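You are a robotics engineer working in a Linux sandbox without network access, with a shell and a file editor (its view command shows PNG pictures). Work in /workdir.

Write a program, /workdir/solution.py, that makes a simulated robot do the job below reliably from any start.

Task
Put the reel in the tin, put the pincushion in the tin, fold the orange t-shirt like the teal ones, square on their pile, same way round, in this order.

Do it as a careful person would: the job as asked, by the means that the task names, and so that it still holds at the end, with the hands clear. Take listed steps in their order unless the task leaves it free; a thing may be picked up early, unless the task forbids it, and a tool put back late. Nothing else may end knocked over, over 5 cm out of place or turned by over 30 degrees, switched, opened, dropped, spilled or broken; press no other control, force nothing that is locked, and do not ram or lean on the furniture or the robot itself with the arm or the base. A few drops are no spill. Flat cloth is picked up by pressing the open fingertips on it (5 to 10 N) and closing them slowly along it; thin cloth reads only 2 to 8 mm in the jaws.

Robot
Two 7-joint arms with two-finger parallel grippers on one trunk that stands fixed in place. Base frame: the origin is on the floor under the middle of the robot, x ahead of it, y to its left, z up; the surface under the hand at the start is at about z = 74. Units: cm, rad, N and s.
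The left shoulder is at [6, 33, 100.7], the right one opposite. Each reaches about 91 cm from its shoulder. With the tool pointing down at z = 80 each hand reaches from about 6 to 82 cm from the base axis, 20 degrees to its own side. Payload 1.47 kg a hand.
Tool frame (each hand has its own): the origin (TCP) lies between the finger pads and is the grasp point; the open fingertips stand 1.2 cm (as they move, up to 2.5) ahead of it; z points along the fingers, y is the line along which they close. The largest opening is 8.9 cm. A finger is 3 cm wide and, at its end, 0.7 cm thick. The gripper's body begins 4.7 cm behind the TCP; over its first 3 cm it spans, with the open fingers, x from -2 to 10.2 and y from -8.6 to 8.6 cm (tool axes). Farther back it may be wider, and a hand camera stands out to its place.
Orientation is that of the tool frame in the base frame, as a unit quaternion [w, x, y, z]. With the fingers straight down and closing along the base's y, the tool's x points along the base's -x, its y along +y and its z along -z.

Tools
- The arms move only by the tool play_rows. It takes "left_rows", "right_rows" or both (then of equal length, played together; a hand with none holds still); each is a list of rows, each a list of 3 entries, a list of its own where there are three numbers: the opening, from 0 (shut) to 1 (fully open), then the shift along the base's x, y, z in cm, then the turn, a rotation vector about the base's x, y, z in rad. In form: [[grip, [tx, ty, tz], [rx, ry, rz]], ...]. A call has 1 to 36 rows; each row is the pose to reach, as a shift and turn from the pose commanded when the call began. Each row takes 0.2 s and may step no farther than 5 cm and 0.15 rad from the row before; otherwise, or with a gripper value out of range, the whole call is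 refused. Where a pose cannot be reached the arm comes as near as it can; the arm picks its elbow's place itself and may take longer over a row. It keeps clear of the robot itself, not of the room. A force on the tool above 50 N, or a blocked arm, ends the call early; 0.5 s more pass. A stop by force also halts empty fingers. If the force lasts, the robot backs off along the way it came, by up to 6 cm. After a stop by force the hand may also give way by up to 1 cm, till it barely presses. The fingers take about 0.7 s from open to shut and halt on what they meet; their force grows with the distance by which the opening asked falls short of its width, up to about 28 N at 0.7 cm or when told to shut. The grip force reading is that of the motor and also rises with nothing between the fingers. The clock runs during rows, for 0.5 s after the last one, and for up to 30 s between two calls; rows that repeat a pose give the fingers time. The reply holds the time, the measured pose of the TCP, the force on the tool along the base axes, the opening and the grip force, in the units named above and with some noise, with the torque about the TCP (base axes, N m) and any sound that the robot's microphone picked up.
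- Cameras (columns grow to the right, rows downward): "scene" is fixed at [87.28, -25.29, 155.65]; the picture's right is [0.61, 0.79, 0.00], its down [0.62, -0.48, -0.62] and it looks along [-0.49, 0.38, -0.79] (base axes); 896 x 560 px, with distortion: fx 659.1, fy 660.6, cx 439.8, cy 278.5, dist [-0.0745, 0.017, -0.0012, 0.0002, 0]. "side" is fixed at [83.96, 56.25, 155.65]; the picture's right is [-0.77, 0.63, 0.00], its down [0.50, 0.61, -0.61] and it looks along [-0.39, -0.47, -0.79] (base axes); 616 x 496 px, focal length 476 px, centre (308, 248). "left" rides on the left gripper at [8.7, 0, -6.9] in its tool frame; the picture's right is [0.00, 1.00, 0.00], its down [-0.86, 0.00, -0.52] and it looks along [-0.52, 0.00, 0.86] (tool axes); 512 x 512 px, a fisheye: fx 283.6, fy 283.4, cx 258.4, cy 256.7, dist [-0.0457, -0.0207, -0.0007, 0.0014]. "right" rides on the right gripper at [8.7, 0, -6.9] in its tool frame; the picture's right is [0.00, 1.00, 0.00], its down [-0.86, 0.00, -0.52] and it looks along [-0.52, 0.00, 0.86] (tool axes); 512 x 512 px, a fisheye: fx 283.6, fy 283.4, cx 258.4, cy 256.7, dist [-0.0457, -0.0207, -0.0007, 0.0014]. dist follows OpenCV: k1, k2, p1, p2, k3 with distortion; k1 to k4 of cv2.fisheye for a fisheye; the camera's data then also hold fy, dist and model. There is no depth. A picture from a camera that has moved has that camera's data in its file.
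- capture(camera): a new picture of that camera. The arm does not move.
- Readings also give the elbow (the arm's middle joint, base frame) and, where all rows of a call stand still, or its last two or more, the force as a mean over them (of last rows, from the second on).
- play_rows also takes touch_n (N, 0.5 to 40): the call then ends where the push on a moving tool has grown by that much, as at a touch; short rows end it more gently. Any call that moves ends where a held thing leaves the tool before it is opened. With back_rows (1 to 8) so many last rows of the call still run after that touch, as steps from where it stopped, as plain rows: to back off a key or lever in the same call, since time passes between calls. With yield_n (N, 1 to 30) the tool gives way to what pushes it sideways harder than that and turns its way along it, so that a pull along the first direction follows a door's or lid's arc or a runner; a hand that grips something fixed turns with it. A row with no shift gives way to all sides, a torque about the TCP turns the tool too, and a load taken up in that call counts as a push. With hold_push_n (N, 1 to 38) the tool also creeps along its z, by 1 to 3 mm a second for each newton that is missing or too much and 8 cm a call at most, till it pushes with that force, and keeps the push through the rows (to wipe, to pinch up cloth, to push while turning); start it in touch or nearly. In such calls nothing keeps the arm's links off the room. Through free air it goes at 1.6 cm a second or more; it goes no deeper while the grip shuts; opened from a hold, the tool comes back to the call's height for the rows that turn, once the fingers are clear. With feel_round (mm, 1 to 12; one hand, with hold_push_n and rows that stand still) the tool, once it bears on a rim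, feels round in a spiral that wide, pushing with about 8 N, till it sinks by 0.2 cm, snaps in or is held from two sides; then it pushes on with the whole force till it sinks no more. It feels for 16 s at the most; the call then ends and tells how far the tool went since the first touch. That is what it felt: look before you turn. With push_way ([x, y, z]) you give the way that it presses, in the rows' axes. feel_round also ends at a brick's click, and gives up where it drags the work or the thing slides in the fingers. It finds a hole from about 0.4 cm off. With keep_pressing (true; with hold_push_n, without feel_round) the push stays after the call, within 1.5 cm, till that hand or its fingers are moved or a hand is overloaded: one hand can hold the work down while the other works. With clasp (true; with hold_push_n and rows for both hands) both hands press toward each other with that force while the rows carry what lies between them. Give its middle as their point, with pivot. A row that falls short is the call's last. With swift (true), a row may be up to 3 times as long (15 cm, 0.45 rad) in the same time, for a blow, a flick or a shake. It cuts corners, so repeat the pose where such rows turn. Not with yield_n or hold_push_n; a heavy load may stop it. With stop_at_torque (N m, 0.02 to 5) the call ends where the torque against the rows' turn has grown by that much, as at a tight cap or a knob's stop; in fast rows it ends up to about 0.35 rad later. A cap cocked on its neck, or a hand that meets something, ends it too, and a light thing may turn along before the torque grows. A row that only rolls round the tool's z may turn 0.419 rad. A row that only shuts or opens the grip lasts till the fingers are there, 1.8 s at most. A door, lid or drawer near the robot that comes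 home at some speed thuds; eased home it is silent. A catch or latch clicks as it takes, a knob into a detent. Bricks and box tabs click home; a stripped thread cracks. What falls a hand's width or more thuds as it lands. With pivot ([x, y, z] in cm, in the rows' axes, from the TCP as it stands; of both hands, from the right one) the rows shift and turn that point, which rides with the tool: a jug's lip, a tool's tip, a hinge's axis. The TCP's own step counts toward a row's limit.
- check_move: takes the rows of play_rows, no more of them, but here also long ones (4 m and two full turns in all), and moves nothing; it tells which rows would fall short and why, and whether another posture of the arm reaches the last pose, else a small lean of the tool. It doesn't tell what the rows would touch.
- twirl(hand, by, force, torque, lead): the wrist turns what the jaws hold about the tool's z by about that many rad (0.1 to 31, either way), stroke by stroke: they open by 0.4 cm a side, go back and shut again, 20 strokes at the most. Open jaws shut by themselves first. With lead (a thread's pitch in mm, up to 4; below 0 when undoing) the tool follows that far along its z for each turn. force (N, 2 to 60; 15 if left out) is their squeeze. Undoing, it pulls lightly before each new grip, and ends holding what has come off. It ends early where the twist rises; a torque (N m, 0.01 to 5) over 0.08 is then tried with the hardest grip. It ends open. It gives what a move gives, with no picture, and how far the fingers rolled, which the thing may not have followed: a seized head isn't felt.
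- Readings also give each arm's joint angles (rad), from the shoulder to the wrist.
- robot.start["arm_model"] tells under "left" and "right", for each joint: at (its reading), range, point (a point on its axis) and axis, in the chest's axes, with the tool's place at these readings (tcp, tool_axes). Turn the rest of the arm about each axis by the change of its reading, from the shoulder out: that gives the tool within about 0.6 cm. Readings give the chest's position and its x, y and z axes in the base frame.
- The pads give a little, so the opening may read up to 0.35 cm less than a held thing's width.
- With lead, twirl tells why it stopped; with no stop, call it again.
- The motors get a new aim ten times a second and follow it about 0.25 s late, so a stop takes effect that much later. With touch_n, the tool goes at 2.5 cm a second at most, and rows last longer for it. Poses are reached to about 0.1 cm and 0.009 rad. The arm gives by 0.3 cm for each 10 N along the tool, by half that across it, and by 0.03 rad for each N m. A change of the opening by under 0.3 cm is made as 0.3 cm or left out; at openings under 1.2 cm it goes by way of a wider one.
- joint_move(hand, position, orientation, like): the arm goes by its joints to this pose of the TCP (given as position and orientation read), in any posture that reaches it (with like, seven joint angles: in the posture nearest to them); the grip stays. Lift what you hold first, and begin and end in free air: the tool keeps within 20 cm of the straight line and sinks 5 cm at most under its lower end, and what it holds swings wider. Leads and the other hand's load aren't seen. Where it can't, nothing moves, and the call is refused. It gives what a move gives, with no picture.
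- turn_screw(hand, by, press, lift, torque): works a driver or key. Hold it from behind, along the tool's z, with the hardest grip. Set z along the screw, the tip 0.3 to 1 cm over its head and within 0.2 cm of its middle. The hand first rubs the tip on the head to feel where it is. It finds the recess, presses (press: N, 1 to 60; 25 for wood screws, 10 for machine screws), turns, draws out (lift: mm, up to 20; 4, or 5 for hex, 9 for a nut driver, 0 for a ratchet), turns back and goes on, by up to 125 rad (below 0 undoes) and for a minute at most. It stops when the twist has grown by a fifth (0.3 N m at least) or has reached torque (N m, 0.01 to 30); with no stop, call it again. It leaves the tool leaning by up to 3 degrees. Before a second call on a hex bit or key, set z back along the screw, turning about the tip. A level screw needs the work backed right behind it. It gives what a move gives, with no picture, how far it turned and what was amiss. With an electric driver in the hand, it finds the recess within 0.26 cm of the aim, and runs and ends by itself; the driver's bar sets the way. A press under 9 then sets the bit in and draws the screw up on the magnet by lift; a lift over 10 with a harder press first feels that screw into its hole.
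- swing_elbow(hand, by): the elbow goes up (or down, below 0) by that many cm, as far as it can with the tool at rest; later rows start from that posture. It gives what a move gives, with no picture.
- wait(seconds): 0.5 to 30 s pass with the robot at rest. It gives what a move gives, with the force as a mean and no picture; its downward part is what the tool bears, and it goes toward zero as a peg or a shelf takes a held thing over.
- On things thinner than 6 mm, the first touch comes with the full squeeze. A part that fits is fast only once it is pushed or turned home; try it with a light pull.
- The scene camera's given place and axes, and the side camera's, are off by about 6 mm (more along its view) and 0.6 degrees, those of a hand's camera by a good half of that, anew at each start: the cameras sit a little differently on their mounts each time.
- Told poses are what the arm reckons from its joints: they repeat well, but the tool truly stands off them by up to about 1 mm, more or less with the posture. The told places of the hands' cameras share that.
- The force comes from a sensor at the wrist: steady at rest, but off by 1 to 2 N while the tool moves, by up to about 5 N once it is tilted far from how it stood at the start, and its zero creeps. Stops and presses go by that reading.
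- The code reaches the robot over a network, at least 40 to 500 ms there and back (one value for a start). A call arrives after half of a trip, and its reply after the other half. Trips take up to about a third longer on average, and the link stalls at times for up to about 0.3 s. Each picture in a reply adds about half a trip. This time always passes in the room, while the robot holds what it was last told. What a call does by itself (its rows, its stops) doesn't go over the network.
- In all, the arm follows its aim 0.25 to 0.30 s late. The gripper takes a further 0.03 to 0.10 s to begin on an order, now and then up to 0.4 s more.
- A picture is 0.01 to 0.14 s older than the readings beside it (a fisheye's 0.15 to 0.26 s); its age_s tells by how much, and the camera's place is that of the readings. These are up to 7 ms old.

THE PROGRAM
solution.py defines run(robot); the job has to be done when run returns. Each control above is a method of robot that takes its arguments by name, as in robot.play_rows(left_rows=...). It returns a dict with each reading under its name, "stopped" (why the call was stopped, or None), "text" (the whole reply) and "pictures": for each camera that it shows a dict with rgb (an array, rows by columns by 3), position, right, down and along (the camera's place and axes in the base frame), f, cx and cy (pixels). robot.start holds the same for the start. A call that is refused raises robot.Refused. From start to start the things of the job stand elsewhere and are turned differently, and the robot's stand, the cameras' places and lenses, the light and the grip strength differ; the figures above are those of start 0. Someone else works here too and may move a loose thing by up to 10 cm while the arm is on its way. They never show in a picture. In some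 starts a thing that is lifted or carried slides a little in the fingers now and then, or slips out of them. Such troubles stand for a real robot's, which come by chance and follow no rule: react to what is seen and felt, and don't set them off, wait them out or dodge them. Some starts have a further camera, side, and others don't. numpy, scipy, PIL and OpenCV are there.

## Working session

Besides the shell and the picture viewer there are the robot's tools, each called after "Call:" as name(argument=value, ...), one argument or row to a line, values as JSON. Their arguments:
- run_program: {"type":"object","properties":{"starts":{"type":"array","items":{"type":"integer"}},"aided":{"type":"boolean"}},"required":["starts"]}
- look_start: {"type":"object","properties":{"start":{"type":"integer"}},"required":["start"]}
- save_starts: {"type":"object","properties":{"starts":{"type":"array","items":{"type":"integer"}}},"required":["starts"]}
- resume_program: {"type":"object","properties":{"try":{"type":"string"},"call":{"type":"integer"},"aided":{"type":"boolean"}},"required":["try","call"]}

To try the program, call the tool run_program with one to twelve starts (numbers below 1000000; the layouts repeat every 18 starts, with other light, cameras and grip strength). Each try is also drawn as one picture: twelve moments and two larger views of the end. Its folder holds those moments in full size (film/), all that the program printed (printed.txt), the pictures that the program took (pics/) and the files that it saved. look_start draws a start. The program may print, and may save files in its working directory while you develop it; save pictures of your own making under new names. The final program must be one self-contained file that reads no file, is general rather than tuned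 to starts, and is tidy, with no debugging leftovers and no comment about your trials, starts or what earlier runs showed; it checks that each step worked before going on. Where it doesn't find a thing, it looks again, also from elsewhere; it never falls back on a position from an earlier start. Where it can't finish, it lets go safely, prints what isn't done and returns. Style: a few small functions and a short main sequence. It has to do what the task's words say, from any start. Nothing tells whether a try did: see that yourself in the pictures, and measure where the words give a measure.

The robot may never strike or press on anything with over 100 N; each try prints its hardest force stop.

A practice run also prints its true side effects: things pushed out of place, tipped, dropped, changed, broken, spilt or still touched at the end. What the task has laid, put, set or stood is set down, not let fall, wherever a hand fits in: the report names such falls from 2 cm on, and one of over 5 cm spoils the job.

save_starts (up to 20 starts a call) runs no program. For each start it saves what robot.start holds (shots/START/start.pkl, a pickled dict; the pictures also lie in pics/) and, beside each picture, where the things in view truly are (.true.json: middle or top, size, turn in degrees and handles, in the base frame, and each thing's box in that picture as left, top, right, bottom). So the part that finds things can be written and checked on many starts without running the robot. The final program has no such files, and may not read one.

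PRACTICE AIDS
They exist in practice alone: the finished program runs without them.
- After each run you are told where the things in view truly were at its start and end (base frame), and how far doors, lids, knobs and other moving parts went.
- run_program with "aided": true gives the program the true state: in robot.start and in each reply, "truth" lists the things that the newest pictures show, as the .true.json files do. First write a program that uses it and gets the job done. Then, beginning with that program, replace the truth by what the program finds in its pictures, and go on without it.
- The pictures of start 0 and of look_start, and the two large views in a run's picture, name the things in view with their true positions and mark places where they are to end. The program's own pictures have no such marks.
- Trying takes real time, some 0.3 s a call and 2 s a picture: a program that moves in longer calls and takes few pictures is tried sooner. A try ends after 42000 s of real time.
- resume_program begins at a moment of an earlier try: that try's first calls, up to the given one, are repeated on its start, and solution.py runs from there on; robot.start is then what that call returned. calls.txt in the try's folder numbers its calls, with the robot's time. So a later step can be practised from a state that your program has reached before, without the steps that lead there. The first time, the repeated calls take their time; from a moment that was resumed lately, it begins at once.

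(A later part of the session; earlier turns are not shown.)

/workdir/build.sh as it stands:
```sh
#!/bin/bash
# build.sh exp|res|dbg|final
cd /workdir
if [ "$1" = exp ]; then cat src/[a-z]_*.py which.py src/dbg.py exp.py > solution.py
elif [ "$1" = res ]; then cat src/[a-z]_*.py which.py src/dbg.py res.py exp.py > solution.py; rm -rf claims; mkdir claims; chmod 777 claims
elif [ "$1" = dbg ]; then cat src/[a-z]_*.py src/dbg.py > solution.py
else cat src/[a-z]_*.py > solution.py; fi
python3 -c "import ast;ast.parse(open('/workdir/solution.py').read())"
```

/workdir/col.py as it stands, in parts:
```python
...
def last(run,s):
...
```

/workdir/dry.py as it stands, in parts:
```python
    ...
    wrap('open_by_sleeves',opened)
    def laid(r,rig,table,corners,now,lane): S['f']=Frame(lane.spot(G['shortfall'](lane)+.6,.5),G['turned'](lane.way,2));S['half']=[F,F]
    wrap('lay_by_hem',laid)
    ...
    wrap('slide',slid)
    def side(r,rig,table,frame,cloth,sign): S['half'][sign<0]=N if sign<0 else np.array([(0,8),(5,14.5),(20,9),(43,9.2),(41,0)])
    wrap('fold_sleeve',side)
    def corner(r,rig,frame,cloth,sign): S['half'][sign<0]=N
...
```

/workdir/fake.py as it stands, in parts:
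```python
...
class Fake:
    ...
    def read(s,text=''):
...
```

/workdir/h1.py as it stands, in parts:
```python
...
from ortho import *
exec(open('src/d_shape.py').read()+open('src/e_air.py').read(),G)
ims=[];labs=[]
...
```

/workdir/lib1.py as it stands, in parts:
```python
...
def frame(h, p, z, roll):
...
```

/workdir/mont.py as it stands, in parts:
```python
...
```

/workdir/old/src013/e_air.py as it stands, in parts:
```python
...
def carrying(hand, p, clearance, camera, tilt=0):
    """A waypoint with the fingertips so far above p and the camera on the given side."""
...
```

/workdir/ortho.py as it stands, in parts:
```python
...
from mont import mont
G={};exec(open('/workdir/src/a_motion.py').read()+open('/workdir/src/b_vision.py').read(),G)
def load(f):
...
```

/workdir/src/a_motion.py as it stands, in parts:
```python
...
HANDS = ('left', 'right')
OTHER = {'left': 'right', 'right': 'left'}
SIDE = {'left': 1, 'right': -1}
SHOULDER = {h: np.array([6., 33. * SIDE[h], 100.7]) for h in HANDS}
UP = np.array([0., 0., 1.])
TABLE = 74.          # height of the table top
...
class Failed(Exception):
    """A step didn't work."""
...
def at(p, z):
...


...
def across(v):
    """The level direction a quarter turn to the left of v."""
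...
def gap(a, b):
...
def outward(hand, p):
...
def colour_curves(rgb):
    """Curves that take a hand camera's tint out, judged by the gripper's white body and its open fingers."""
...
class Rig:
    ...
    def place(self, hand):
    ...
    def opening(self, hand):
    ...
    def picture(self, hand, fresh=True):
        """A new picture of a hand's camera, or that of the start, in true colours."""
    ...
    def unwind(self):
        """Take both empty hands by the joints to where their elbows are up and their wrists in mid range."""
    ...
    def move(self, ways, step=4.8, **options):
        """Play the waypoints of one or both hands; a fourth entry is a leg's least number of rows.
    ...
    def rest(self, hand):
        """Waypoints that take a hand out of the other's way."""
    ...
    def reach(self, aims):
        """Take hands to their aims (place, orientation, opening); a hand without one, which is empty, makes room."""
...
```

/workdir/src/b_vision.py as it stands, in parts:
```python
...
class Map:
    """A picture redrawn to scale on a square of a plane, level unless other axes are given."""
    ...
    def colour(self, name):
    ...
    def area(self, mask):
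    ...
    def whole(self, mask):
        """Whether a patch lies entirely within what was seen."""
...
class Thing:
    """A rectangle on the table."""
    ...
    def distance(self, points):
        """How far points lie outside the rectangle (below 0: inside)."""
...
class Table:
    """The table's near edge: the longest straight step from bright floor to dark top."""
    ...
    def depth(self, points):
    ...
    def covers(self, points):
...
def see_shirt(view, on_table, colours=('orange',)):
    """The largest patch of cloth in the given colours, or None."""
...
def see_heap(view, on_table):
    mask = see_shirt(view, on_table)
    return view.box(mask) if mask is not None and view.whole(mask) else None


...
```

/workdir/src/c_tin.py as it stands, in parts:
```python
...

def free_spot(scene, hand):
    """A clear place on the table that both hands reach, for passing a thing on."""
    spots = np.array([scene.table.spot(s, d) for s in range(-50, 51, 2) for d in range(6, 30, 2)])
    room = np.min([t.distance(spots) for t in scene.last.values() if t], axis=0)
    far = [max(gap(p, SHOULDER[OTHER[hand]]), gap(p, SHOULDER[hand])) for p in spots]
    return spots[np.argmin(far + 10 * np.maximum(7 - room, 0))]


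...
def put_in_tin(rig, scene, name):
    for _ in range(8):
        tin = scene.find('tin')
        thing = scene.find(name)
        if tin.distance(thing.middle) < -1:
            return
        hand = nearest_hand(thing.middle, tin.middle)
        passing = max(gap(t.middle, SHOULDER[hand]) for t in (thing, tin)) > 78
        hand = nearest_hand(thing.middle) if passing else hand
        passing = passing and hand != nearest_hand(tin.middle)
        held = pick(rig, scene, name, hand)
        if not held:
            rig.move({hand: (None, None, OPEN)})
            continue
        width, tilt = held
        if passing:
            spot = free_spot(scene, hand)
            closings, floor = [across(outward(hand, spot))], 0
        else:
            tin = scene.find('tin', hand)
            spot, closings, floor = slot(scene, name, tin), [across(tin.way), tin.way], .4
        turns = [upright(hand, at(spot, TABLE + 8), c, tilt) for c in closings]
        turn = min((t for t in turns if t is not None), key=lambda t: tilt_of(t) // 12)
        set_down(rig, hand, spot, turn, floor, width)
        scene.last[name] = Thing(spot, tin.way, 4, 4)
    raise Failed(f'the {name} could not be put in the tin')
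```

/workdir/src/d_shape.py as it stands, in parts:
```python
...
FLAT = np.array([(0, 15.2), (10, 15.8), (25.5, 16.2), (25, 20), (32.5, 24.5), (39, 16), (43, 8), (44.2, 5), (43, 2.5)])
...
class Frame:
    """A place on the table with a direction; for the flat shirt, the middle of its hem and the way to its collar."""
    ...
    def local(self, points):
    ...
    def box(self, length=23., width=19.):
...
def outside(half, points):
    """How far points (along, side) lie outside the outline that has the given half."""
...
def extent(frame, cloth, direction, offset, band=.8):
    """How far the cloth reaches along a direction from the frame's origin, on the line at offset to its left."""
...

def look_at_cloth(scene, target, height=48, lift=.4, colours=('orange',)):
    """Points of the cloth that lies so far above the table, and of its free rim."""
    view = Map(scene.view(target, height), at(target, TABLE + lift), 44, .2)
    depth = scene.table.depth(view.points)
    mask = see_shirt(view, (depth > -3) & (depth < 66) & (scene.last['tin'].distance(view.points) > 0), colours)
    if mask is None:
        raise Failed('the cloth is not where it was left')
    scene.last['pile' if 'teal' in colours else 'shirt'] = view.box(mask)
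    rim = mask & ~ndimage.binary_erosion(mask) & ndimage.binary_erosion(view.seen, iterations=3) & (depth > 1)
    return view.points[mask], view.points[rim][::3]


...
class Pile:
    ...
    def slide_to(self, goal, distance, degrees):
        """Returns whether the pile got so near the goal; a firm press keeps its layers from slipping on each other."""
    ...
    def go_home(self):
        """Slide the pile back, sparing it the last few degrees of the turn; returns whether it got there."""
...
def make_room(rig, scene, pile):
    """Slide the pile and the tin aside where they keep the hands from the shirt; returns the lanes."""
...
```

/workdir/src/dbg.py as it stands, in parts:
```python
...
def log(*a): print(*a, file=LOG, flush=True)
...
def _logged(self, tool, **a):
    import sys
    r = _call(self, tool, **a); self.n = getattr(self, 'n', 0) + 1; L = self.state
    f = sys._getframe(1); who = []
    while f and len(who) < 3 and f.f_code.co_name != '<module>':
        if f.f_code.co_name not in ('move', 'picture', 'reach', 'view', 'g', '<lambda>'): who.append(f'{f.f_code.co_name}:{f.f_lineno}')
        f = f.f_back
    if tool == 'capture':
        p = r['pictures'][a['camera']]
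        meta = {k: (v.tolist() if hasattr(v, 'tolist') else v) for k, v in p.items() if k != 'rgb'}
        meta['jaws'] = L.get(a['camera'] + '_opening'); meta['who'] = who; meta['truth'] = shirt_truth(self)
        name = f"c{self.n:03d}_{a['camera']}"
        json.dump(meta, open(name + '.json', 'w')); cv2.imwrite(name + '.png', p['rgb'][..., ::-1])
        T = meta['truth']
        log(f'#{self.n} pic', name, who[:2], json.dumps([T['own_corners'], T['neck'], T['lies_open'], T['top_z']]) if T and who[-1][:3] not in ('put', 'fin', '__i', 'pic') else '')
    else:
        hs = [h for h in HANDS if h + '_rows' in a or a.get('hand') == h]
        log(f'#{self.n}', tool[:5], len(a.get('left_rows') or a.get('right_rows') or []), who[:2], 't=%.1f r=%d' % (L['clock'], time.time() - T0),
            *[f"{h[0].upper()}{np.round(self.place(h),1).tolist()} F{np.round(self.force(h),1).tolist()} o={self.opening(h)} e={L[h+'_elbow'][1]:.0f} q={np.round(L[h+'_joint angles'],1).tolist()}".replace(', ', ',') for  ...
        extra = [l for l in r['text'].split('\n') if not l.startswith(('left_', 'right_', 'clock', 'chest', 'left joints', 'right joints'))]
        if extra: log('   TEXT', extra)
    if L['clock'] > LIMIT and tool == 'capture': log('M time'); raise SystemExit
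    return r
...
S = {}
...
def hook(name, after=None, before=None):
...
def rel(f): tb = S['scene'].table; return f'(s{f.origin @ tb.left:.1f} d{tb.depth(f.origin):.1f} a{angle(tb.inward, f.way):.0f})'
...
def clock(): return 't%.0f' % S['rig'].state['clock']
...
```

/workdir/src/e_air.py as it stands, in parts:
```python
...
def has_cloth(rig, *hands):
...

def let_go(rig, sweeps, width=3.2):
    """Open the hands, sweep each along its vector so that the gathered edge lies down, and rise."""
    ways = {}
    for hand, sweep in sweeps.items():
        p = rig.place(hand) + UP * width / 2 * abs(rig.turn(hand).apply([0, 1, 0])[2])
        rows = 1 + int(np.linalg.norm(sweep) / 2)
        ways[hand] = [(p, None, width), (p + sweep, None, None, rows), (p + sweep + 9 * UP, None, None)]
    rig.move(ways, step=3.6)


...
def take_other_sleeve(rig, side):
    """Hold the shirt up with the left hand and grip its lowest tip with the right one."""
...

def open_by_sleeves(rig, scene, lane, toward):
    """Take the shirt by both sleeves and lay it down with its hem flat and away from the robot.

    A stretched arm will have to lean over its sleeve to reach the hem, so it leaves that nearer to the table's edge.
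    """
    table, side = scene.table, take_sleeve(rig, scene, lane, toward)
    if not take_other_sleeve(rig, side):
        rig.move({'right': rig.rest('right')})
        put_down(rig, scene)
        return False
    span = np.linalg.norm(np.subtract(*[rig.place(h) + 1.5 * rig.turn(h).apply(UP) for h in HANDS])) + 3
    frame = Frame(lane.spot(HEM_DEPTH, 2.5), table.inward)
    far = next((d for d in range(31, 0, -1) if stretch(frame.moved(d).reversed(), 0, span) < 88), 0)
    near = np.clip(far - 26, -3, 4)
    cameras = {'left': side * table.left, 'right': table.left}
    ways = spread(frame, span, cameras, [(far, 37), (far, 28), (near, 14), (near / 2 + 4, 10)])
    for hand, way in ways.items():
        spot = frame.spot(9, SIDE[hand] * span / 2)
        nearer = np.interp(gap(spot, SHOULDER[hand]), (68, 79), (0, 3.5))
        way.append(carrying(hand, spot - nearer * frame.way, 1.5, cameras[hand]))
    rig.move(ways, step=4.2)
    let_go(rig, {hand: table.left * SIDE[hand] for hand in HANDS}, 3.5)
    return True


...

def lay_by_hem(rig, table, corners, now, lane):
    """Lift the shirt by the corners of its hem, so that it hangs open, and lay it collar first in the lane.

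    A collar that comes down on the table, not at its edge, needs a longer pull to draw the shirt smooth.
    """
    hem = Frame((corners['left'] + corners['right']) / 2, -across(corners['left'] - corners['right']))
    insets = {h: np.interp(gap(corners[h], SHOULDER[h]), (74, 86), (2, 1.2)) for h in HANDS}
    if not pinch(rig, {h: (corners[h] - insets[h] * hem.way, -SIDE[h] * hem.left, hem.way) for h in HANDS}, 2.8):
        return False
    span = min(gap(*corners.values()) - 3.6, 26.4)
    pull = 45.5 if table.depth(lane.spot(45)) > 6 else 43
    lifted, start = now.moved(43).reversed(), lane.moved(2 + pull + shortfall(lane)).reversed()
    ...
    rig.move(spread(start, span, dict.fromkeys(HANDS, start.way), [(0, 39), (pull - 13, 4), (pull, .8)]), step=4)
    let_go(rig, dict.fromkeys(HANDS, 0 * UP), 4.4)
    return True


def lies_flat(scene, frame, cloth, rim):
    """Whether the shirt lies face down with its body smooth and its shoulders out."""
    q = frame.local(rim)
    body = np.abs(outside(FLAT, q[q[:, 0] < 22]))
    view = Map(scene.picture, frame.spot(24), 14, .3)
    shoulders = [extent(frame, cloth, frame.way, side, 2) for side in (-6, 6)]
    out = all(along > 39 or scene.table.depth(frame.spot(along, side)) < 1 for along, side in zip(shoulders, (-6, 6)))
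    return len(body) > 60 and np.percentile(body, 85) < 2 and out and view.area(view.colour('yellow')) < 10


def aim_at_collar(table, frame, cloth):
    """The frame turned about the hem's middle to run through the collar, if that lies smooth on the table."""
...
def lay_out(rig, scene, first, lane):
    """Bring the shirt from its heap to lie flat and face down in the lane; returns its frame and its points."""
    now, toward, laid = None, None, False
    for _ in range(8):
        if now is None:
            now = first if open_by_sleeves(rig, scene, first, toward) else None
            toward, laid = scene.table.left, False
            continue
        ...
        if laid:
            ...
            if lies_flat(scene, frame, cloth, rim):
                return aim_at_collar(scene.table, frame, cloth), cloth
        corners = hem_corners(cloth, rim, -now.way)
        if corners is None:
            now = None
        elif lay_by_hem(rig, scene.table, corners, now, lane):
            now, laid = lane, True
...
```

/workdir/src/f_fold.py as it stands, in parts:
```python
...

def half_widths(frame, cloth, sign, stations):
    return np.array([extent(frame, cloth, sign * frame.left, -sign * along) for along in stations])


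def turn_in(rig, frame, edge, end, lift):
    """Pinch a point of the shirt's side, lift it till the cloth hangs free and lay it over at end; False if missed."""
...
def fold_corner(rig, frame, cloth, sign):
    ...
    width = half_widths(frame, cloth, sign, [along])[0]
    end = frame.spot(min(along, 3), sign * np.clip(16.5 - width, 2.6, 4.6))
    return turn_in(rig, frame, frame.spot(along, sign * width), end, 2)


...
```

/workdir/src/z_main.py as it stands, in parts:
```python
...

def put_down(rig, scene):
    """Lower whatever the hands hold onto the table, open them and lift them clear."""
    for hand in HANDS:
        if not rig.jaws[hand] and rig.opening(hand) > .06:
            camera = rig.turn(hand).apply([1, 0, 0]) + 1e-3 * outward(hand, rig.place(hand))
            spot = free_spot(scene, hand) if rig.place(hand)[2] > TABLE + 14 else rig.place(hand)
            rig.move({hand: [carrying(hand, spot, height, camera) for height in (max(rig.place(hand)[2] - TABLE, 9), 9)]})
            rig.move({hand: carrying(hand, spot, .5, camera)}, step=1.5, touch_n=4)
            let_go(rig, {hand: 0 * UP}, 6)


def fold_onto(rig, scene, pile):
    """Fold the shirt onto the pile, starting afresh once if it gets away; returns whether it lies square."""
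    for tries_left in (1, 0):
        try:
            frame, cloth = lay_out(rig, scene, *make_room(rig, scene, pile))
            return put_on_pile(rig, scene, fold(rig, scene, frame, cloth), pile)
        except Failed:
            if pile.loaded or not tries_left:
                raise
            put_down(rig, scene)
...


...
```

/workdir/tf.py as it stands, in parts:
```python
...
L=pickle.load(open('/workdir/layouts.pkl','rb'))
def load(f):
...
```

View /workdir/view/a.png

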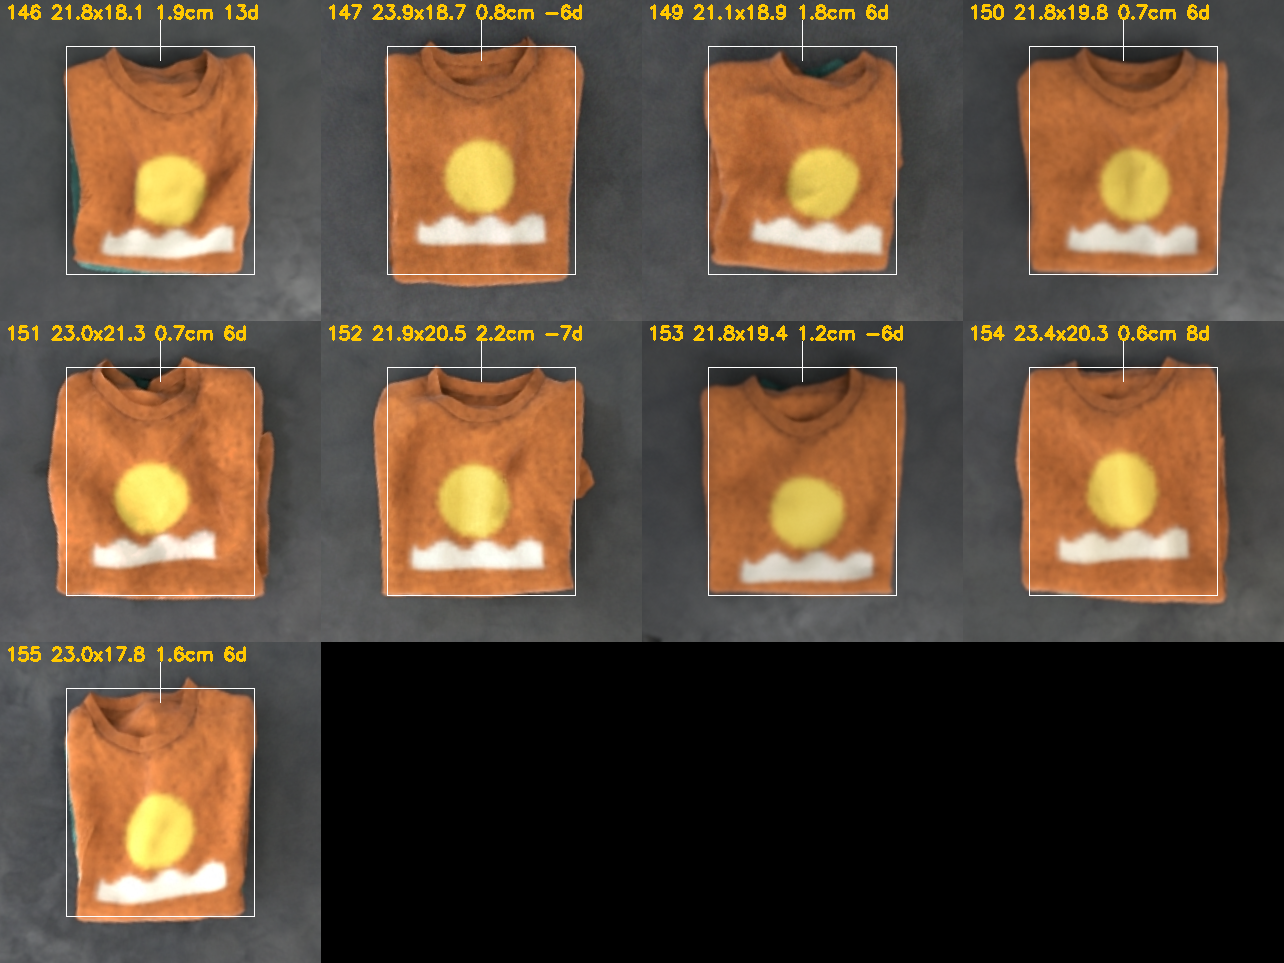

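```bash
cd /workdir && python3 - <<'E'
import re
def sub(f,a,b):
    s=open(f).read();assert s.count(a)==1,(f,a,s.count(a));open(f,'w').write(s.replace(a,b))
# flat check
sub('src/e_air.py','''    """Whether the shirt lies face down with its body smooth and its shoulders out."""
    q = frame.local(rim)
    body = np.abs(outside(FLAT, q[q[:, 0] < 22]))
    view = Map(scene.picture, frame.spot(24), 14, .3)
    shoulders = [extent(frame, cloth, frame.way, side, 2) for side in (-6, 6)]
    out = all(along > 39 or scene.table.depth(frame.spot(along, side)) < 1 for along, side in zip(shoulders, (-6, 6)))
    return len(body) > 60 and np.percentile(body, 85) < 2 and out and view.area(view.colour('yellow')) < 10
''','''    """Whether the shirt lies face down with its sides straight and its shoulders and sleeves out."""
    q = frame.local(rim)
    sides = np.abs(outside(FLAT, q[np.abs(q[:, 0] - 12) < 7]))
    shoulders = [(extent(frame, cloth, frame.way, side, 2), side) for side in (-6, 6)]
    view = Map(scene.picture, frame.spot(24), 14, .3)
    return (len(sides) > 12 and np.percentile(sides, 85) < 2
            and all(along > 39 or scene.table.depth(frame.spot(along, side)) < 1 for along, side in shoulders)
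            and all(half_widths(frame, cloth, sign, range(24, 37)).max() > 17.7 for sign in (1, -1))
            and view.area(view.colour('yellow')) < 10)
''')
hw='''def half_widths(frame, cloth, sign, stations):
    return np.array([extent(frame, cloth, sign * frame.left, -sign * along) for along in stations])


'''
sub('src/f_fold.py',hw,'')
sub('src/d_shape.py','def look_at_cloth(',hw+'def look_at_cloth(')
sub('src/f_fold.py',"    end = frame.spot(min(along, 3), sign","    end = frame.spot(min(along, 3 + max(q[:, 0].min(), 0)), sign")
# lays end on the table
sub('src/e_air.py','''    if not take_other_sleeve(rig, side):
        rig.move({'right': rig.rest('right')})
        put_down(rig, scene)
''','''    if not take_other_sleeve(rig, side):
        put_down(rig, scene)
''')
sub('src/e_air.py','''    rig.move(ways, step=4.2)
    let_go(rig, {hand: table.left * SIDE[hand] for hand in HANDS}, 3.5)
    return True
''','''    rig.move(ways, step=4.2)
    return leave_laid(rig, scene, {hand: table.left * SIDE[hand] for hand in HANDS}, 3.5)
''')
sub('src/e_air.py','''    let_go(rig, dict.fromkeys(HANDS, 0 * UP), 4.4)
    return True
''','''    return leave_laid(rig, scene, dict.fromkeys(HANDS, 0 * UP), 4.4)
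''')
sub('src/e_air.py','def lay_by_hem(rig, table, corners','def lay_by_hem(rig, scene, corners')
sub('src/e_air.py','pull = 45.5 if table.depth','pull = 45.5 if scene.table.depth')
sub('src/e_air.py','''def open_by_sleeves(''','''def leave_laid(rig, scene, sweeps, width):
    """Let go of the shirt if both hands have got down to the table with it; else put it down and return False."""
    if any(rig.place(hand)[2] > TABLE + 10 for hand in HANDS):
        put_down(rig, scene)
        return False
    let_go(rig, sweeps, width)
    return True


def open_by_sleeves(''')
sub('src/e_air.py','''    """Bring the shirt from its heap to lie flat and face down in the lane; returns its frame and its points."""
''','''    """Bring the shirt from its heap to lie flat and face down in the lane; returns its frame and its points.

    Where no hem shows, it starts again from the tip that the right hand held, which hung lowest and so is a corner.
    """
''')
sub('src/e_air.py',"toward, laid = scene.table.left, False","toward, laid = -scene.table.left, False")
sub('src/e_air.py','''                return aim_at_collar(scene.table, frame, cloth), cloth
''','''                return aim_at_collar(scene.table, frame, cloth), cloth
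            rig.unwind()
''')
sub('src/e_air.py',"lay_by_hem(rig, scene.table, corners","lay_by_hem(rig, scene, corners")
# putting down
sub('src/c_tin.py','''def free_spot(scene, hand):
    """A clear place on the table that both hands reach, for passing a thing on."""
    spots = np.array([scene.table.spot(s, d) for s in range(-50, 51, 2) for d in range(6, 30, 2)])
    room = np.min([t.distance(spots) for t in scene.last.values() if t], axis=0)
    far = [max(gap(p, SHOULDER[OTHER[hand]]), gap(p, SHOULDER[hand])) for p in spots]
    return spots[np.argmin(far + 10 * np.maximum(7 - room, 0))]
''','''def free_spot(scene, margin):
    """The place that both hands reach best among those with such a margin to the table's edge and the things."""
    spots = np.array([scene.table.spot(s, d) for s in range(-50, 51, 2) for d in range(margin, 30, 2)])
    room = np.min([t.distance(spots) for t in scene.last.values() if t], axis=0, initial=99)
    far = np.array([max(gap(p, SHOULDER[hand]) for hand in HANDS) for p in spots])
    return spots[np.argmin(far + 10 * np.maximum(margin + 1 - room, 0))]
''')
sub('src/c_tin.py',"spot = free_spot(scene, hand)","spot = free_spot(scene, 6)")
s=open('src/z_main.py').read();a=s.index('def put_down');b=s.index('def fold_onto')
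open('src/z_main.py','w').write(s[:a]+'''def put_down(rig, scene):
    """Lower what is held onto the table with one hand, at a free place if it is up in the air, and let go."""
    holding = [hand for hand in HANDS if not rig.jaws[hand] and rig.opening(hand) > .06]
    if not holding:
        return
    scene.last['shirt'] = None if has_cloth(rig, *holding) else scene.last['shirt']
    spot, inward = free_spot(scene, 14), scene.table.inward
    hand = min(holding, key=lambda h: gap(spot, SHOULDER[h]))
    if not rig.jaws[OTHER[hand]]:
        let_go(rig, {OTHER[hand]: 0 * UP})
    height, camera = rig.place(hand)[2] - TABLE, outward(hand, spot)
    if height > 14:
        rig.reach({hand: carrying(hand, spot + 12 * inward, height, camera)})
        rig.move({hand: carrying(hand, spot, 5, camera)})
    rig.move({hand: (at(rig.place(hand), TABLE + 3), None, None)}, step=1.5, touch_n=4)
    scene.last['shirt'] = scene.last['shirt'] or Thing(at(rig.place(hand) + 6 * inward, TABLE), inward, 30, 20)
    let_go(rig, {hand: 0 * UP}, 6)


'''+s[b:])
E
python3 t28.py | awk '{print $1,$2,$3}' | grep -v "True True"
cat > t31.py <<'E'
"""orange patches that are not seen whole"""
from tf import *
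for f in sorted(glob.glob('shots/*/pics/000_[lr]*t.json')+glob.glob('runs/02[345]*/pics/00[45]_[lr]*t.json')):
    s=int(re.search(r'(?:start|shots/)(\d+)',f)[1]);o=L[s%18];p=load(f);p['jaws']=8.88;h=f[:-5].split('_')[-1]
    p['rgb']=cv2.LUT(p['rgb'],colour_curves(load(f.rsplit('/',1)[0]+f'/000_{h}.json')['rgb']))
    tb=Table.__new__(Table);tb.inward=o['inward'];tb.near=o['near'];tb.left=across(tb.inward)
    v=Map(p,at(p['position'],75),55,.25);m=see_shirt(v,tb.covers(v.points)&v.seen)
    sh=[t for g in glob.glob(f'shots/{s%18}/pics/*.true.json') for t in json.load(open(g))['things'] if t['name'].startswith('orange')][0]
    if m is not None: print('W' if v.whole(m) else 'part','shirt' if gap(v.box(m).middle,sh['centre'])<14 else 'OTHER '+f,round(v.area(m),-1))
E
python3 t31.py | sort | uniq -c | awk '{printf "%s; ",$0}' | tr -s ' '
```

```text
024_start76 False False
024_start76 False False
024_start94 False False
024_start94 False False
025_start112 ? True
025_start148 ? True
025_start130 ? False
 2 W shirt 350.0; 4 W shirt 360.0; 16 W shirt 370.0; 11 W shirt 380.0; 3 W shirt 390.0; 3 W shirt 400.0; 3 W shirt 410.0; 2 part shirt 130.0; 2 part shirt 140.0; 3 part shirt 150.0; 2 part shirt 160.0; 6 part shirt 170.0; 5 part shirt 180.0; 3 part shirt 190.0; 5 part shirt 200.0; 4 part shirt 210.0; 2 part shirt 220.0; 3 part shirt 230.0; 4 part shirt 240.0; 4 part shirt 250.0; 2 part shirt 260.0; 4 part shirt 270.0; 5 part shirt 280.0; 1 part shirt 290.0; 4 part shirt 300.0; 2 part shirt 310.0; 3 part shirt 320.0; 2 part shirt 330.0; 1 part shirt 340.0; 6 part shirt 350.0; 4 part shirt 360.0; 10 part shirt 370.0; 5 part shirt 380.0; 3 part shirt 390.0; 5 part shirt 400.0; 1 part shirt 410.0; 2 part shirt 420.0; 2 part shirt 430.0; 
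```

```bash
cd /workdir && cat > t32.py <<'E'
from tf import *
for s,a in ((112,121),(148,121),(130,240)):
  d=f'runs/025_start{s}';o=L[4];print(s,end=': ')
  tb=Table.__new__(Table);tb.inward=o['inward'];tb.near=o['near'];tb.left=across(tb.inward)
  for f in sorted([f for f in glob.glob(d+'/pics/*t.json') if 'true' not in f],key=lambda f:int(f.split('/')[-1].split('_')[0])):
    n=int(f.split('/')[-1].split('_')[0])
    if n<a-10: continue
    p=load(f);p['jaws']=4.4;h=f[:-5].split('_')[-1]
    p['rgb']=cv2.LUT(p['rgb'],colour_curves(load(f.rsplit('/',1)[0]+f'/000_{h}.json')['rgb']))
    v=Map(p,at(p['position'],75),55,.25);m=see_shirt(v,tb.covers(v.points)&v.seen)
    print(n,h[0],'-' if m is None else ('W' if v.whole(m) else 'p')+f'{v.area(m):.0f}',end='; ')
  print()
E
python3 t32.py
```

```text
112: 111 r -; 113 r p265; 120 r p691; 130 r W1344; 139 r p303; 149 r W618; 151 r W619; 157 r W460; 163 r -; 165 r p184; 172 r p343; 174 r W358; 179 r -; 182 r -; 185 r -; 187 r -; 193 r -; 195 r -; 197 r -; 200 l -; 203 r -; 205 l -; 209 r -; 211 r -; 214 l -; 216 r -; 218 l -; 220 r -; 222 r -; 225 r -; 227 r -; 234 r -; 
148: 111 r p616; 121 r W1367; 130 r p322; 133 r p419; 135 l -; 137 r p252; 139 l -; 142 r p301; 144 r -; 147 l -; 149 r -; 152 l p308; 154 r -; 156 r -; 159 r p233; 161 r -; 163 l -; 165 r p254; 168 l -; 170 r p299; 172 r -; 176 l -; 179 r -; 181 l p314; 183 r -; 185 r -; 188 r p227; 190 r -; 198 r -; 
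130: 238 r W992; 240 r p947; 242 l -; 244 r p986; 247 l p368; 249 r p792; 251 r p890; 254 l -; 256 r p781; 258 l p926; 261 r p221; 263 r p403; 265 r p427; 267 r p168; 275 r p620; 
```

```bash
cd /workdir && cat > t33.py <<'E'
from tf import *
out=[]
for d in sorted(glob.glob('runs/02[34]_start*')):
    s=int(d.split('start')[1]);o=L[s%18];last=None
    tb=Table.__new__(Table);tb.inward=o['inward'];tb.near=o['near'];tb.left=across(tb.inward)
    for l in open(d+'/log.txt'):
        if ' pic c' in l: last=l.split()[2]
        if l.startswith('M flap'): break
    def prep(f,j=None):
        p=load(f);h=f[:-5].split('_')[-1];p['rgb']=cv2.LUT(p['rgb'],colour_curves(load(d+f'/pics/000_{h}.json')['rgb']))
        if j: p['jaws']=j
        return p
    p=prep(f'{d}/{last}.json');v=Map(p,at(p['position'],75),55,.25);m=see_shirt(v,tb.covers(v.points)&v.seen);b=v.box(m)
    g=None
    for f in ('004_left','005_right','000_left','000_right'):
        q=prep(f'{d}/pics/{f}.json',8.88);w=Map(q,at(q['position'],75),55,.25);k=see_shirt(w,tb.covers(w.points)&w.seen)
        if k is not None and w.area(k)>200: g=round(gap(w.box(k).middle,b.middle),1);break
    out.append((s%18,round(float(ndimage.distance_transform_edt(v.seen)[m].min()*.25),1),g))
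print(sorted(out,key=lambda t:t[:2]))
E
python3 t33.py
```

```text
[(0, 13.4, 0.5), (2, 8.8, 0.5), (2, 9.1, 0.5), (2, 9.6, 0.2), (3, 12.8, 0.6), (4, 13.4, 0.6), (4, 13.5, 2.9), (5, 9.2, 0.1), (6, 14.0, 0.4), (7, 10.3, 0.1), (8, 9.8, 0.4), (8, 10.0, 0.5), (9, 13.9, 0.9), (10, 11.1, 0.5), (11, 12.5, 3.3), (11, 12.6, 3.3), (12, 8.9, 0.0), (13, 13.2, 0.4), (14, 13.6, 0.5), (15, 8.9, 0.9), (15, 9.3, 0.4), (16, 13.2, 1.6), (16, 13.7, 1.2), (17, 9.9, 0.4)]
```

```bash
cd /workdir && python3 - <<'E'
def sub(f,a,b):
    s=open(f).read();assert s.count(a)==1,(f,a,s.count(a));open(f,'w').write(s.replace(a,b))
sub('src/b_vision.py','''    mask = see_shirt(view, on_table)
    return view.box(mask) if mask is not None and view.whole(mask) else None
''','''    """The shirt, or a good part of it: spread out, it may not fit into a picture."""
    mask = see_shirt(view, on_table)
    return view.box(mask) if mask is not None and view.area(mask) > 200 else None
''')
E
cp src/dbg.py old/dbg025.py
cat >> src/dbg.py <<'E'

# ---- variants: checks are made to fail once, to exercise the retry code
import os
PLANS = {'L4': ['plain', 'relay', 'trail', 'high', 'plain', 'relay', 'trail'], 'T': ['relay'], 'S': ['strip', 'high', 'sleeve', 'relay']}
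def variant():
    if 'var' not in S:
        tb = S['scene'].table; kind = 'S' if abs(tb.inward[1]) < .3 else 'L4' if tb.near > 49.5 else 'T'
        S['var'] = os.environ.get('VAR')
        for k in range(0 if S['var'] else 99):
            try: os.mkdir(f'/workdir/claims/{kind}{k}'); S['var'] = PLANS[kind][k % len(PLANS[kind])]; break
            except FileExistsError: pass
        log('M variant', kind, S['var']); print('variant', S['var'])
    return S['var']
def once(name):
    if variant() == name and 'forced' not in S:
        S['forced'] = True; log('M forced', name, clock()); return True
_flat = lies_flat
def lies_flat(*a):
    r = _flat(*a)
    if r and 'forced' in S and (variant() != 'relay' or abs(S['scene'].table.inward[1]) < .3): log('M recovered', clock()); raise SystemExit
    return r and not once('relay')
_spread = spread
def spread(frame, span, cameras, path):
    if len(path) == 4 and variant() == 'trail': path = [path[0], (path[1][0], 33.5)] + path[2:]
    if len(path) == 3 and path[0] == (0, 39) and once('high'): path = path[:1]
    return _spread(frame, span, cameras, path)
_other = take_other_sleeve
def take_other_sleeve(rig, side):
    if once('sleeve'):
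        keep = globals()['lowest_tip']; globals()['lowest_tip'] = lambda *a: None
        try: return _other(rig, side)
        finally: globals()['lowest_tip'] = keep
    return _other(rig, side)
_place = place_strip
def place_strip(*a):
    if once('strip'): raise Failed('forced')
    return _place(*a)
hook('put_down', lambda r, rig, sc: log('M put_down', clock(), sc.last['shirt'] and rel(Frame(sc.last['shirt'].middle, UP[::-1]))))
LIMIT = 480
E
sed -i 's/def laid(r,rig,table,corners,now,lane)/def laid(r,rig,scene,corners,now,lane)/; s/def side(r,rig,table,frame/def side(r,rig,scene,frame/' dry.py
./build.sh dbg && (for v in "plain 4" "relay 4" "high 4" "relay 2" "high 0" "sleeve 5" "strip 7" "relay 12"; do set -- $v; (VAR=$1 D=$1$2 python3 dry.py $2 > /tmp/o_$1$2.txt 2>&1 &) ; done; sleep 100; for f in /tmp/o_*.txt; do echo "#### $f"; cut -c1-170 $f; done)
```

```text
#### /tmp/o_high0.txt
== 0
  lanes (s-1 d46 a180) (s-1 d46 a180) short 0.0 pile (s-37 d36 a34)
variant high
time
  t 124
#### /tmp/o_high4.txt
== 4
  lanes (s8 d46 a180) (s39 d23 a-90) short 0.0 pile (s-26 d37 a-26)
  tin [15. -2.]
variant high
  tin [-15.   2.]
time
  t 180
    #44 play_ 5 ['let_go:1039', 'put_down:1545']  ['!! arms 0 L3 R1 row4']
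    #46 swing 0 ['raise_elbow:279', 'put_down:1548']  ['!! swing']
#### /tmp/o_plain4.txt
== 4
  lanes (s8 d46 a180) (s39 d23 a-90) short 0.0 pile (s-26 d37 a-26)
  tin [15. -2.]
variant plain
  slide 0 (s7 d25 a-88) (s14 d17 a-105)
  across (s44 d25 a-105) pull 22 (s17 d18 a75)
  slide 0.5 (s17 d18 a75) (s25 d11 a86)
  slide 4.2 (s-26 d37 a-27) (s-4 d11 a61)
  lay (s25 d11 a85) (s-3 d12 a57) space 2.1 radii [75, 84, 80]
  slide 4.9 (s-3 d12 a57) (s-26 d37 a-21)
  tin [-15.   2.]
  t 249
    #119 play_ 18 ['pinch:1018', 'take:1389']  ['!! arms 1 L5 R3 row15']
    #120 play_ 4 ['pinch:1020', 'take:1389']  ['!! arms 1 L5 R3 row0']
    #121 play_ 4 ['pinch:1025', 'take:1389']  ['!! arms 1 L5 R3 row2']
    #122 play_ 20 ['carry:1393', '_split:1660']  ['!! arms 1 L5 R3 row1']
#### /tmp/o_relay12.txt
== 12
  lanes (s3 d46 a180) (s3 d46 a180) short 0.0 pile (s-31 d32 a29)
variant relay
time
  t 98
#### /tmp/o_relay2.txt
== 2
  lanes (s8 d46 a180) (s39 d26 a-90) short 0.0 pile (s-27 d36 a-33)
  tin [13. -8.]
variant relay
  slide 0 (s7 d28 a-88) (s10 d21 a-105)
  across (s41 d29 a-104) pull 22 (s13 d22 a76)
  slide 0.5 (s13 d22 a76) (s18 d15 a67)
  slide 4.2 (s-27 d36 a-33) (s-10 d13 a53)
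  lay (s18 d15 a68) (s-10 d13 a49) space 1.8 radii [72, 84, 79]
  slide 4.9 (s-10 d13 a49) (s-27 d36 a-27)
  tin [-13.   8.]
  t 276
    #129 play_ 19 ['pinch:1018', 'take:1389']  ['!! arms 1 L5 R3 row16']
    #130 play_ 4 ['pinch:1020', 'take:1389']  ['!! arms 1 L5 R3 row0']
    #131 play_ 4 ['pinch:1025', 'take:1389']  ['!! arms 1 L5 R3 row2']
    #132 play_ 20 ['carry:1393', '_split:1660']  ['!! arms 1 L5 R3 row5']
#### /tmp/o_relay4.txt
== 4
  lanes (s8 d46 a180) (s39 d23 a-90) short 0.0 pile (s-26 d37 a-26)
  tin [15. -2.]
variant relay
  slide 0 (s7 d25 a-88) (s14 d17 a-105)
  across (s44 d25 a-105) pull 22 (s17 d18 a75)
  slide 0.5 (s17 d18 a75) (s25 d11 a86)
  slide 4.2 (s-26 d37 a-27) (s-4 d11 a61)
  lay (s25 d11 a85) (s-3 d12 a57) space 2.1 radii [75, 84, 80]
  slide 4.9 (s-3 d12 a57) (s-26 d37 a-21)
  tin [-15.   2.]
  t 276
    #129 play_ 18 ['pinch:1018', 'take:1389']  ['!! arms 1 L5 R3 row15']
    #130 play_ 4 ['pinch:1020', 'take:1389']  ['!! arms 1 L5 R3 row0']
    #131 play_ 4 ['pinch:1025', 'take:1389']  ['!! arms 1 L5 R3 row2']
    #132 play_ 20 ['carry:1393', '_split:1660']  ['!! arms 1 L5 R3 row1']
#### /tmp/o_sleeve5.txt
== 5
  lanes (s10 d46 a180) (s10 d46 a180) short 5.0 pile (s-22 d33 a11)
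  tin [11.  0.]
variant sleeve
  tin [-11.   0.]
time
  t 114
#### /tmp/o_strip7.txt
== 7
  lanes (s22 d46 a180) (s22 d46 a180) short 6.5 pile (s-17 d27 a-20)
  slide 4.2 (s-17 d27 a-20) (s-39 d27 a-0)
  lanes (s-1 d46 a180) (s-1 d46 a180) short 0.0 pile (s-39 d27 a-1)
variant strip
  slide 4.2 (s-39 d27 a-1) (s-17 d27 a-14)
  lanes (s21 d46 a180) (s21 d46 a180) short 6.0 pile (s-17 d27 a-14)
  slide 4.2 (s-19 d27 a-9) (s-40 d27 a-0)
  lanes (s1 d46 a180) (s1 d46 a180) short 0.0 pile (s-38 d26 a-5)
  slide 4.2 (s-38 d26 a-6) (s-17 d27 a-14)
  slide 4.2 (s-21 d29 a-11) (s-17 d27 a-14)
Not done: fold the shirt onto the pile (the cloth is not where it was left).
  t 233
```

```bash
cd /workdir && python3 - <<'E'
def sub(f,a,b):
    s=open(f).read();assert s.count(a)==1,(f,a,s.count(a));open(f,'w').write(s.replace(a,b))
sub('src/z_main.py','''    for tries_left in (1, 0):
        try:
            frame, cloth = lay_out(rig, scene, *make_room(rig, scene, pile))
''','''    first, lane = make_room(rig, scene, pile)
    aside = pile.frame
    for tries_left in (1, 0):
        try:
            frame, cloth = lay_out(rig, scene, first, lane)
''')
sub('src/z_main.py','''            put_down(rig, scene)
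            pile.go_home()
''','''            put_down(rig, scene)
            pile.slide_to(aside, 3, 12)
''')
sub('src/a_motion.py' if 'def let_go' in open('src/a_motion.py').read() else 'src/e_air.py','''        rows = 1 + int(np.linalg.norm(sweep) / 2)
        ways[hand] = [(p, None, width), (p + sweep, None, None, rows), (p + sweep + 9 * UP, None, None)]
''','''        rows, up = 1 + int(np.linalg.norm(sweep) / 2), 9 * UP * (p[2] < TABLE + 25)
        ways[hand] = [(p, None, width), (p + sweep, None, None, rows), (p + sweep + up, None, None)]
''')
E
./build.sh dbg && rm /tmp/o_*; (for v in "high 4" "high 0" "sleeve 5" "strip 7" "strip 0" "sleeve 4"; do set -- $v; (V=1 VAR=$1 D=$1$2 python3 dry.py $2 > /tmp/o_$1$2.txt 2>&1 &) ; done; sleep 45; for f in /tmp/o_*.txt; do echo "#### $f"; grep -v "M see\|M press\|M side\|M grip" $f | cut -c1-130; done)
```

```text
#### /tmp/o_high0.txt
== 0
  lanes (s-1 d46 a180) (s-1 d46 a180) short 0.0 pile (s-37 d36 a34)
variant high
  tip err [-0.1  0.1  0.3]
  tip err [-0.1  0.1  0.3]
time
  t 124
     M unwind t0
     M unwound t6 ['[0.1,-0.5,-0.0,2.3,0.0,0.9,-0.0]', '[0.1,-0.5,0.0,2.3,-0.0,0.9,0.0]']
     M lanes t10 (s-1.4 d46.0 a180) (s-1.4 d46.0 a180) 0.0
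     M flap ('left', 1) [68.9,-14.9,75.0] o 0.3 S3
     M variant S high
     M tip [57.9,10.2,92.3] S2,h1
     M other True 0.3 0.3
     M hem t45 31.5
     M forced high t54
     M put_down t63 (s-0.0 d20.0 a-0)
     M hem t68 None
     M flap ('left', 1) [48.8,-0.9,74.0] o 0.3 S3
     M tip [57.9,10.2,92.3] S2,h1
     M other True 0.3 0.3
     M hem t100 31.5
     M flat t120 True (s-1.7 d45.5 a-178) None
     M recovered t120
     M put_down t120 (s-2.5 d23.5 a-0)
#### /tmp/o_high4.txt
== 4
  lanes (s8 d46 a180) (s39 d23 a-90) short 0.0 pile (s-26 d37 a-26)
  tin [15. -2.]
variant high
  tip err [-0.1  0.1  0.3]
  tip err [-0.1  0.1  0.3]
  tin [-15.   2.]
time
  t 180
     M unwind t0
     M unwound t6 ['[0.1,-0.5,-0.0,2.3,0.0,0.9,-0.0]', '[0.1,-0.5,0.0,2.3,-0.0,0.9,0.0]']
     M lanes t12 (s8.4 d46.0 a180) (s39.4 d23.0 a-90) 0.0
     M tin slid
     M flap ('right', -1) [55.7,-63.6,75.0] o 0.3 S3
     M flap ('left', -1) [48.4,-34.3,74.0] o 0.3 S3
     M variant L4 high
     M tip [57.9,10.2,92.3] S2,h1
     M other True 0.3 0.3
     M hem t71 31.4
     M forced high t84
    #46 swing 0 ['raise_elbow:279', 'put_down:1548']  ['!! swing']
     M put_down t95 (s28.0 d20.0 a44)
     M hem t97 None
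     M flap ('right', -1) [48.4,-34.3,74.0] o 0.3 S3
     M flap ('left', -1) [48.4,-34.3,74.0] o 0.3 S3
     M tip [57.9,10.2,92.3] S2,h1
     M other True 0.3 0.3
     M hem t142 31.4
     M flat t165 True (s38.9 d23.5 a-88) None
     M recovered t165
     M put_down t165 (s16.9 d24.5 a44)
     M tin slid
#### /tmp/o_sleeve4.txt
== 4
  lanes (s8 d46 a180) (s39 d23 a-90) short 0.0 pile (s-26 d37 a-26)
  tin [15. -2.]
variant sleeve
  tip err [-0.1  0.1  0.3]
  tin [-15.   2.]
time
  t 151
     M unwind t0
     M unwound t6 ['[0.1,-0.5,-0.0,2.3,0.0,0.9,-0.0]', '[0.1,-0.5,0.0,2.3,-0.0,0.9,0.0]']
     M lanes t12 (s8.4 d46.0 a180) (s39.4 d23.0 a-90) 0.0
     M tin slid
     M flap ('right', -1) [55.7,-63.6,75.0] o 0.3 S3
     M flap ('left', -1) [48.4,-34.3,74.0] o 0.3 S3
     M variant L4 sleeve
     M forced sleeve t46
     M other False 0.3 8.88
     M put_down t64 (s28.0 d18.5 a44)
     M flap ('right', -1) [48.4,-34.3,74.0] o 0.3 S3
     M flap ('left', -1) [48.4,-34.3,74.0] o 0.3 S3
     M tip [57.9,10.2,92.3] S2,h1
     M other True 0.3 0.3
     M hem t112 31.4
     M flat t136 True (s38.9 d23.5 a-88) None
     M recovered t136
     M put_down t136 (s16.9 d24.5 a44)
     M tin slid
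#### /tmp/o_sleeve5.txt
== 5
  lanes (s10 d46 a180) (s10 d46 a180) short 5.0 pile (s-22 d33 a11)
  tin [11.  0.]
variant sleeve
  tip err [-0.1  0.1  0.3]
  tin [-11.   0.]
time
  t 114
     M unwind t0
     M unwound t6 ['[0.1,-0.5,-0.0,2.3,0.0,0.9,-0.0]', '[0.1,-0.5,0.0,2.3,-0.0,0.9,0.0]']
     M lanes t10 (s10.3 d46.0 a180) (s10.3 d46.0 a180) 5.0
     M tin slid
     M flap ('left', 1) [83.9,8.4,75.0] o 0.3 S3
     M variant S sleeve
     M forced sleeve t27
     M other False 0.3 8.88
     M put_down t48 (s0.0 d20.0 a0)
     M flap ('left', 1) [53.8,10.3,74.0] o 0.3 S3
     M tip [57.9,10.2,92.3] S2,h1
     M other True 0.3 0.3
     M hem t79 31.5
     M flat t100 True (s9.8 d40.6 a-178) None
     M recovered t100
     M put_down t100 (s8.9 d18.9 a0)
     M tin slid
#### /tmp/o_strip0.txt
== 0
  lanes (s-1 d46 a180) (s-1 d46 a180) short 0.0 pile (s-37 d36 a34)
variant strip
  tip err [-0.1  0.1  0.3]
  tip err [-0.1  0.1  0.3]
time
  t 161
     M unwind t0
     M unwound t6 ['[0.1,-0.5,-0.0,2.3,0.0,0.9,-0.0]', '[0.1,-0.5,0.0,2.3,-0.0,0.9,0.0]']
     M lanes t10 (s-1.4 d46.0 a180) (s-1.4 d46.0 a180) 0.0
     M flap ('left', 1) [68.9,-14.9,75.0] o 0.3 S3
     M variant S strip
     M tip [57.9,10.2,92.3] S2,h1
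     M other True 0.3 0.3
     M hem t45 31.5
     M flat t64 True (s-1.7 d45.5 a-178) None
     M aim 0.0
     M strip t92 (s-3.8 d45.7 a179) [10.1,11.1,8.2,8.6,8.9] [11.9,11.3,10.6,10.0,9.7] L [42.4,41.2,43.2]
     M strip t102 (s-1.7 d45.7 a-178) [9.8,9.8,9.7,9.5,9.4] [9.9,9.7,9.5,9.4,9.3] L [42.7,41.2,42.9]
     M forced strip t102
     M put_down t102 (s-2.6 d24.2 a-0)
     M flap ('left', 1) [68.9,-14.9,75.0] o 0.3 S3
     M tip [57.9,10.2,92.3] S2,h1
     M other True 0.3 0.3
     M hem t137 31.5
     M flat t157 True (s-1.7 d45.5 a-178) None
     M recovered t157
     M put_down t157 (s-2.5 d23.5 a-0)
#### /tmp/o_strip7.txt
== 7
  lanes (s22 d46 a180) (s22 d46 a180) short 6.5 pile (s-17 d27 a-20)
  slide 4.2 (s-17 d27 a-20) (s-39 d27 a-0)
  lanes (s-1 d46 a180) (s-1 d46 a180) short 0.0 pile (s-39 d27 a-1)
variant strip
  tip err [-0.1  0.1  0.3]
  tip err [-0.1  0.1  0.3]
  slide 4.2 (s-39 d27 a-1) (s-17 d27 a-14)
  slide 4.2 (s-22 d30 a-10) (s-17 d27 a-14)
Not done: fold the shirt onto the pile (the cloth is not where it was left).
  t 199
     M unwind t0
     M unwound t6 ['[0.1,-0.5,-0.0,2.3,0.0,0.9,-0.0]', '[0.1,-0.5,0.0,2.3,-0.0,0.9,0.0]']
     M lanes t10 (s22.3 d46.0 a180) (s22.3 d46.0 a180) 6.5
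     M slide (s-16.7 d26.8 a-20) (s-39.0 d26.8 a-0) (4.2, 7)
     M lanes t28 (s-1.1 d46.0 a180) (s-1.1 d46.0 a180) 0.0
     M flap ('left', 1) [68.6,1.9,75.0] o 0.3 S3
     M variant S strip
     M tip [57.8,10.3,92.3] S2,h1
     M other True 0.3 0.3
     M hem t59 31.5
     M flat t79 True (s-1.5 d45.5 a-178) None
     M aim -0.0
     M strip t106 (s-3.6 d45.7 a179) [10.1,11.3,8.2,8.6,8.9] [11.8,11.3,10.6,10.0,9.7] L [42.4,41.4,43.1]
     M strip t117 (s-1.4 d45.7 a-178) [9.9,9.8,9.7,9.5,9.4] [9.7,9.7,9.5,9.4,9.5] L [42.7,41.4,43.1]
     M forced strip t117
     M put_down t117 (s-2.1 d24.1 a-0)
     M flap ('left', 1) [68.6,1.9,75.0] o 0.3 S3
     M tip [57.8,10.3,92.3] S2,h1
     M other True 0.3 0.3
     M hem t148 31.5
     M flat t168 True (s-1.5 d45.5 a-178) None
     M recovered t168
     M put_down t168 (s-2.4 d23.6 a-0)
     M slide (s-39.1 d26.8 a-1) (s-16.7 d26.8 a-14) (4.2, 7)
     M slide (s-22.4 d29.6 a-10) (s-16.7 d26.8 a-14) (4.2, 7)
     M put_down t197 (s-2.4 d23.6 a-0)
```

```bash
cd /workdir && python3 - <<'E'
def sub(f,a,b):
    s=open(f).read();assert s.count(a)==1,(f,a,s.count(a));open(f,'w').write(s.replace(a,b))
sub('src/dbg.py',"    import sys\n    r = _call","    import sys\n    if S.get('over'): raise SystemExit\n    r = _call")
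sub('src/dbg.py',"log('M time'); raise SystemExit","log('M time'); S['over'] = True; raise SystemExit")
sub('src/dbg.py',"log('M recovered', clock()); raise SystemExit","log('M recovered', clock()); S['over'] = True; raise SystemExit")
sub('src/dbg.py',"    if L['clock'] > LIMIT and","    if L['clock'] > (420 if S.get('var') in ('high', 'strip', 'sleeve') else LIMIT) and")
sub('src/dbg.py',"try: os.mkdir(f'/workdir/claims/{kind}{k}');","try: os.mkdir(f'/workdir/claims/{kind}{k}', 0o777);")
sub('src/dbg.py',"            except FileExistsError: pass\n","            except FileExistsError: pass\n            except OSError: S['var'] = PLANS[kind][int(abs(S['rig'].robot.start['left_position'][0]) * 100) % len(PLANS[kind])]; break\n")
E
./build.sh dbg; rm -rf claims; mkdir claims; chmod 777 claims; VAR=strip D=x python3 dry.py 7 | tail -3; ls claims
```

```text
variant strip
time
  t 168
```

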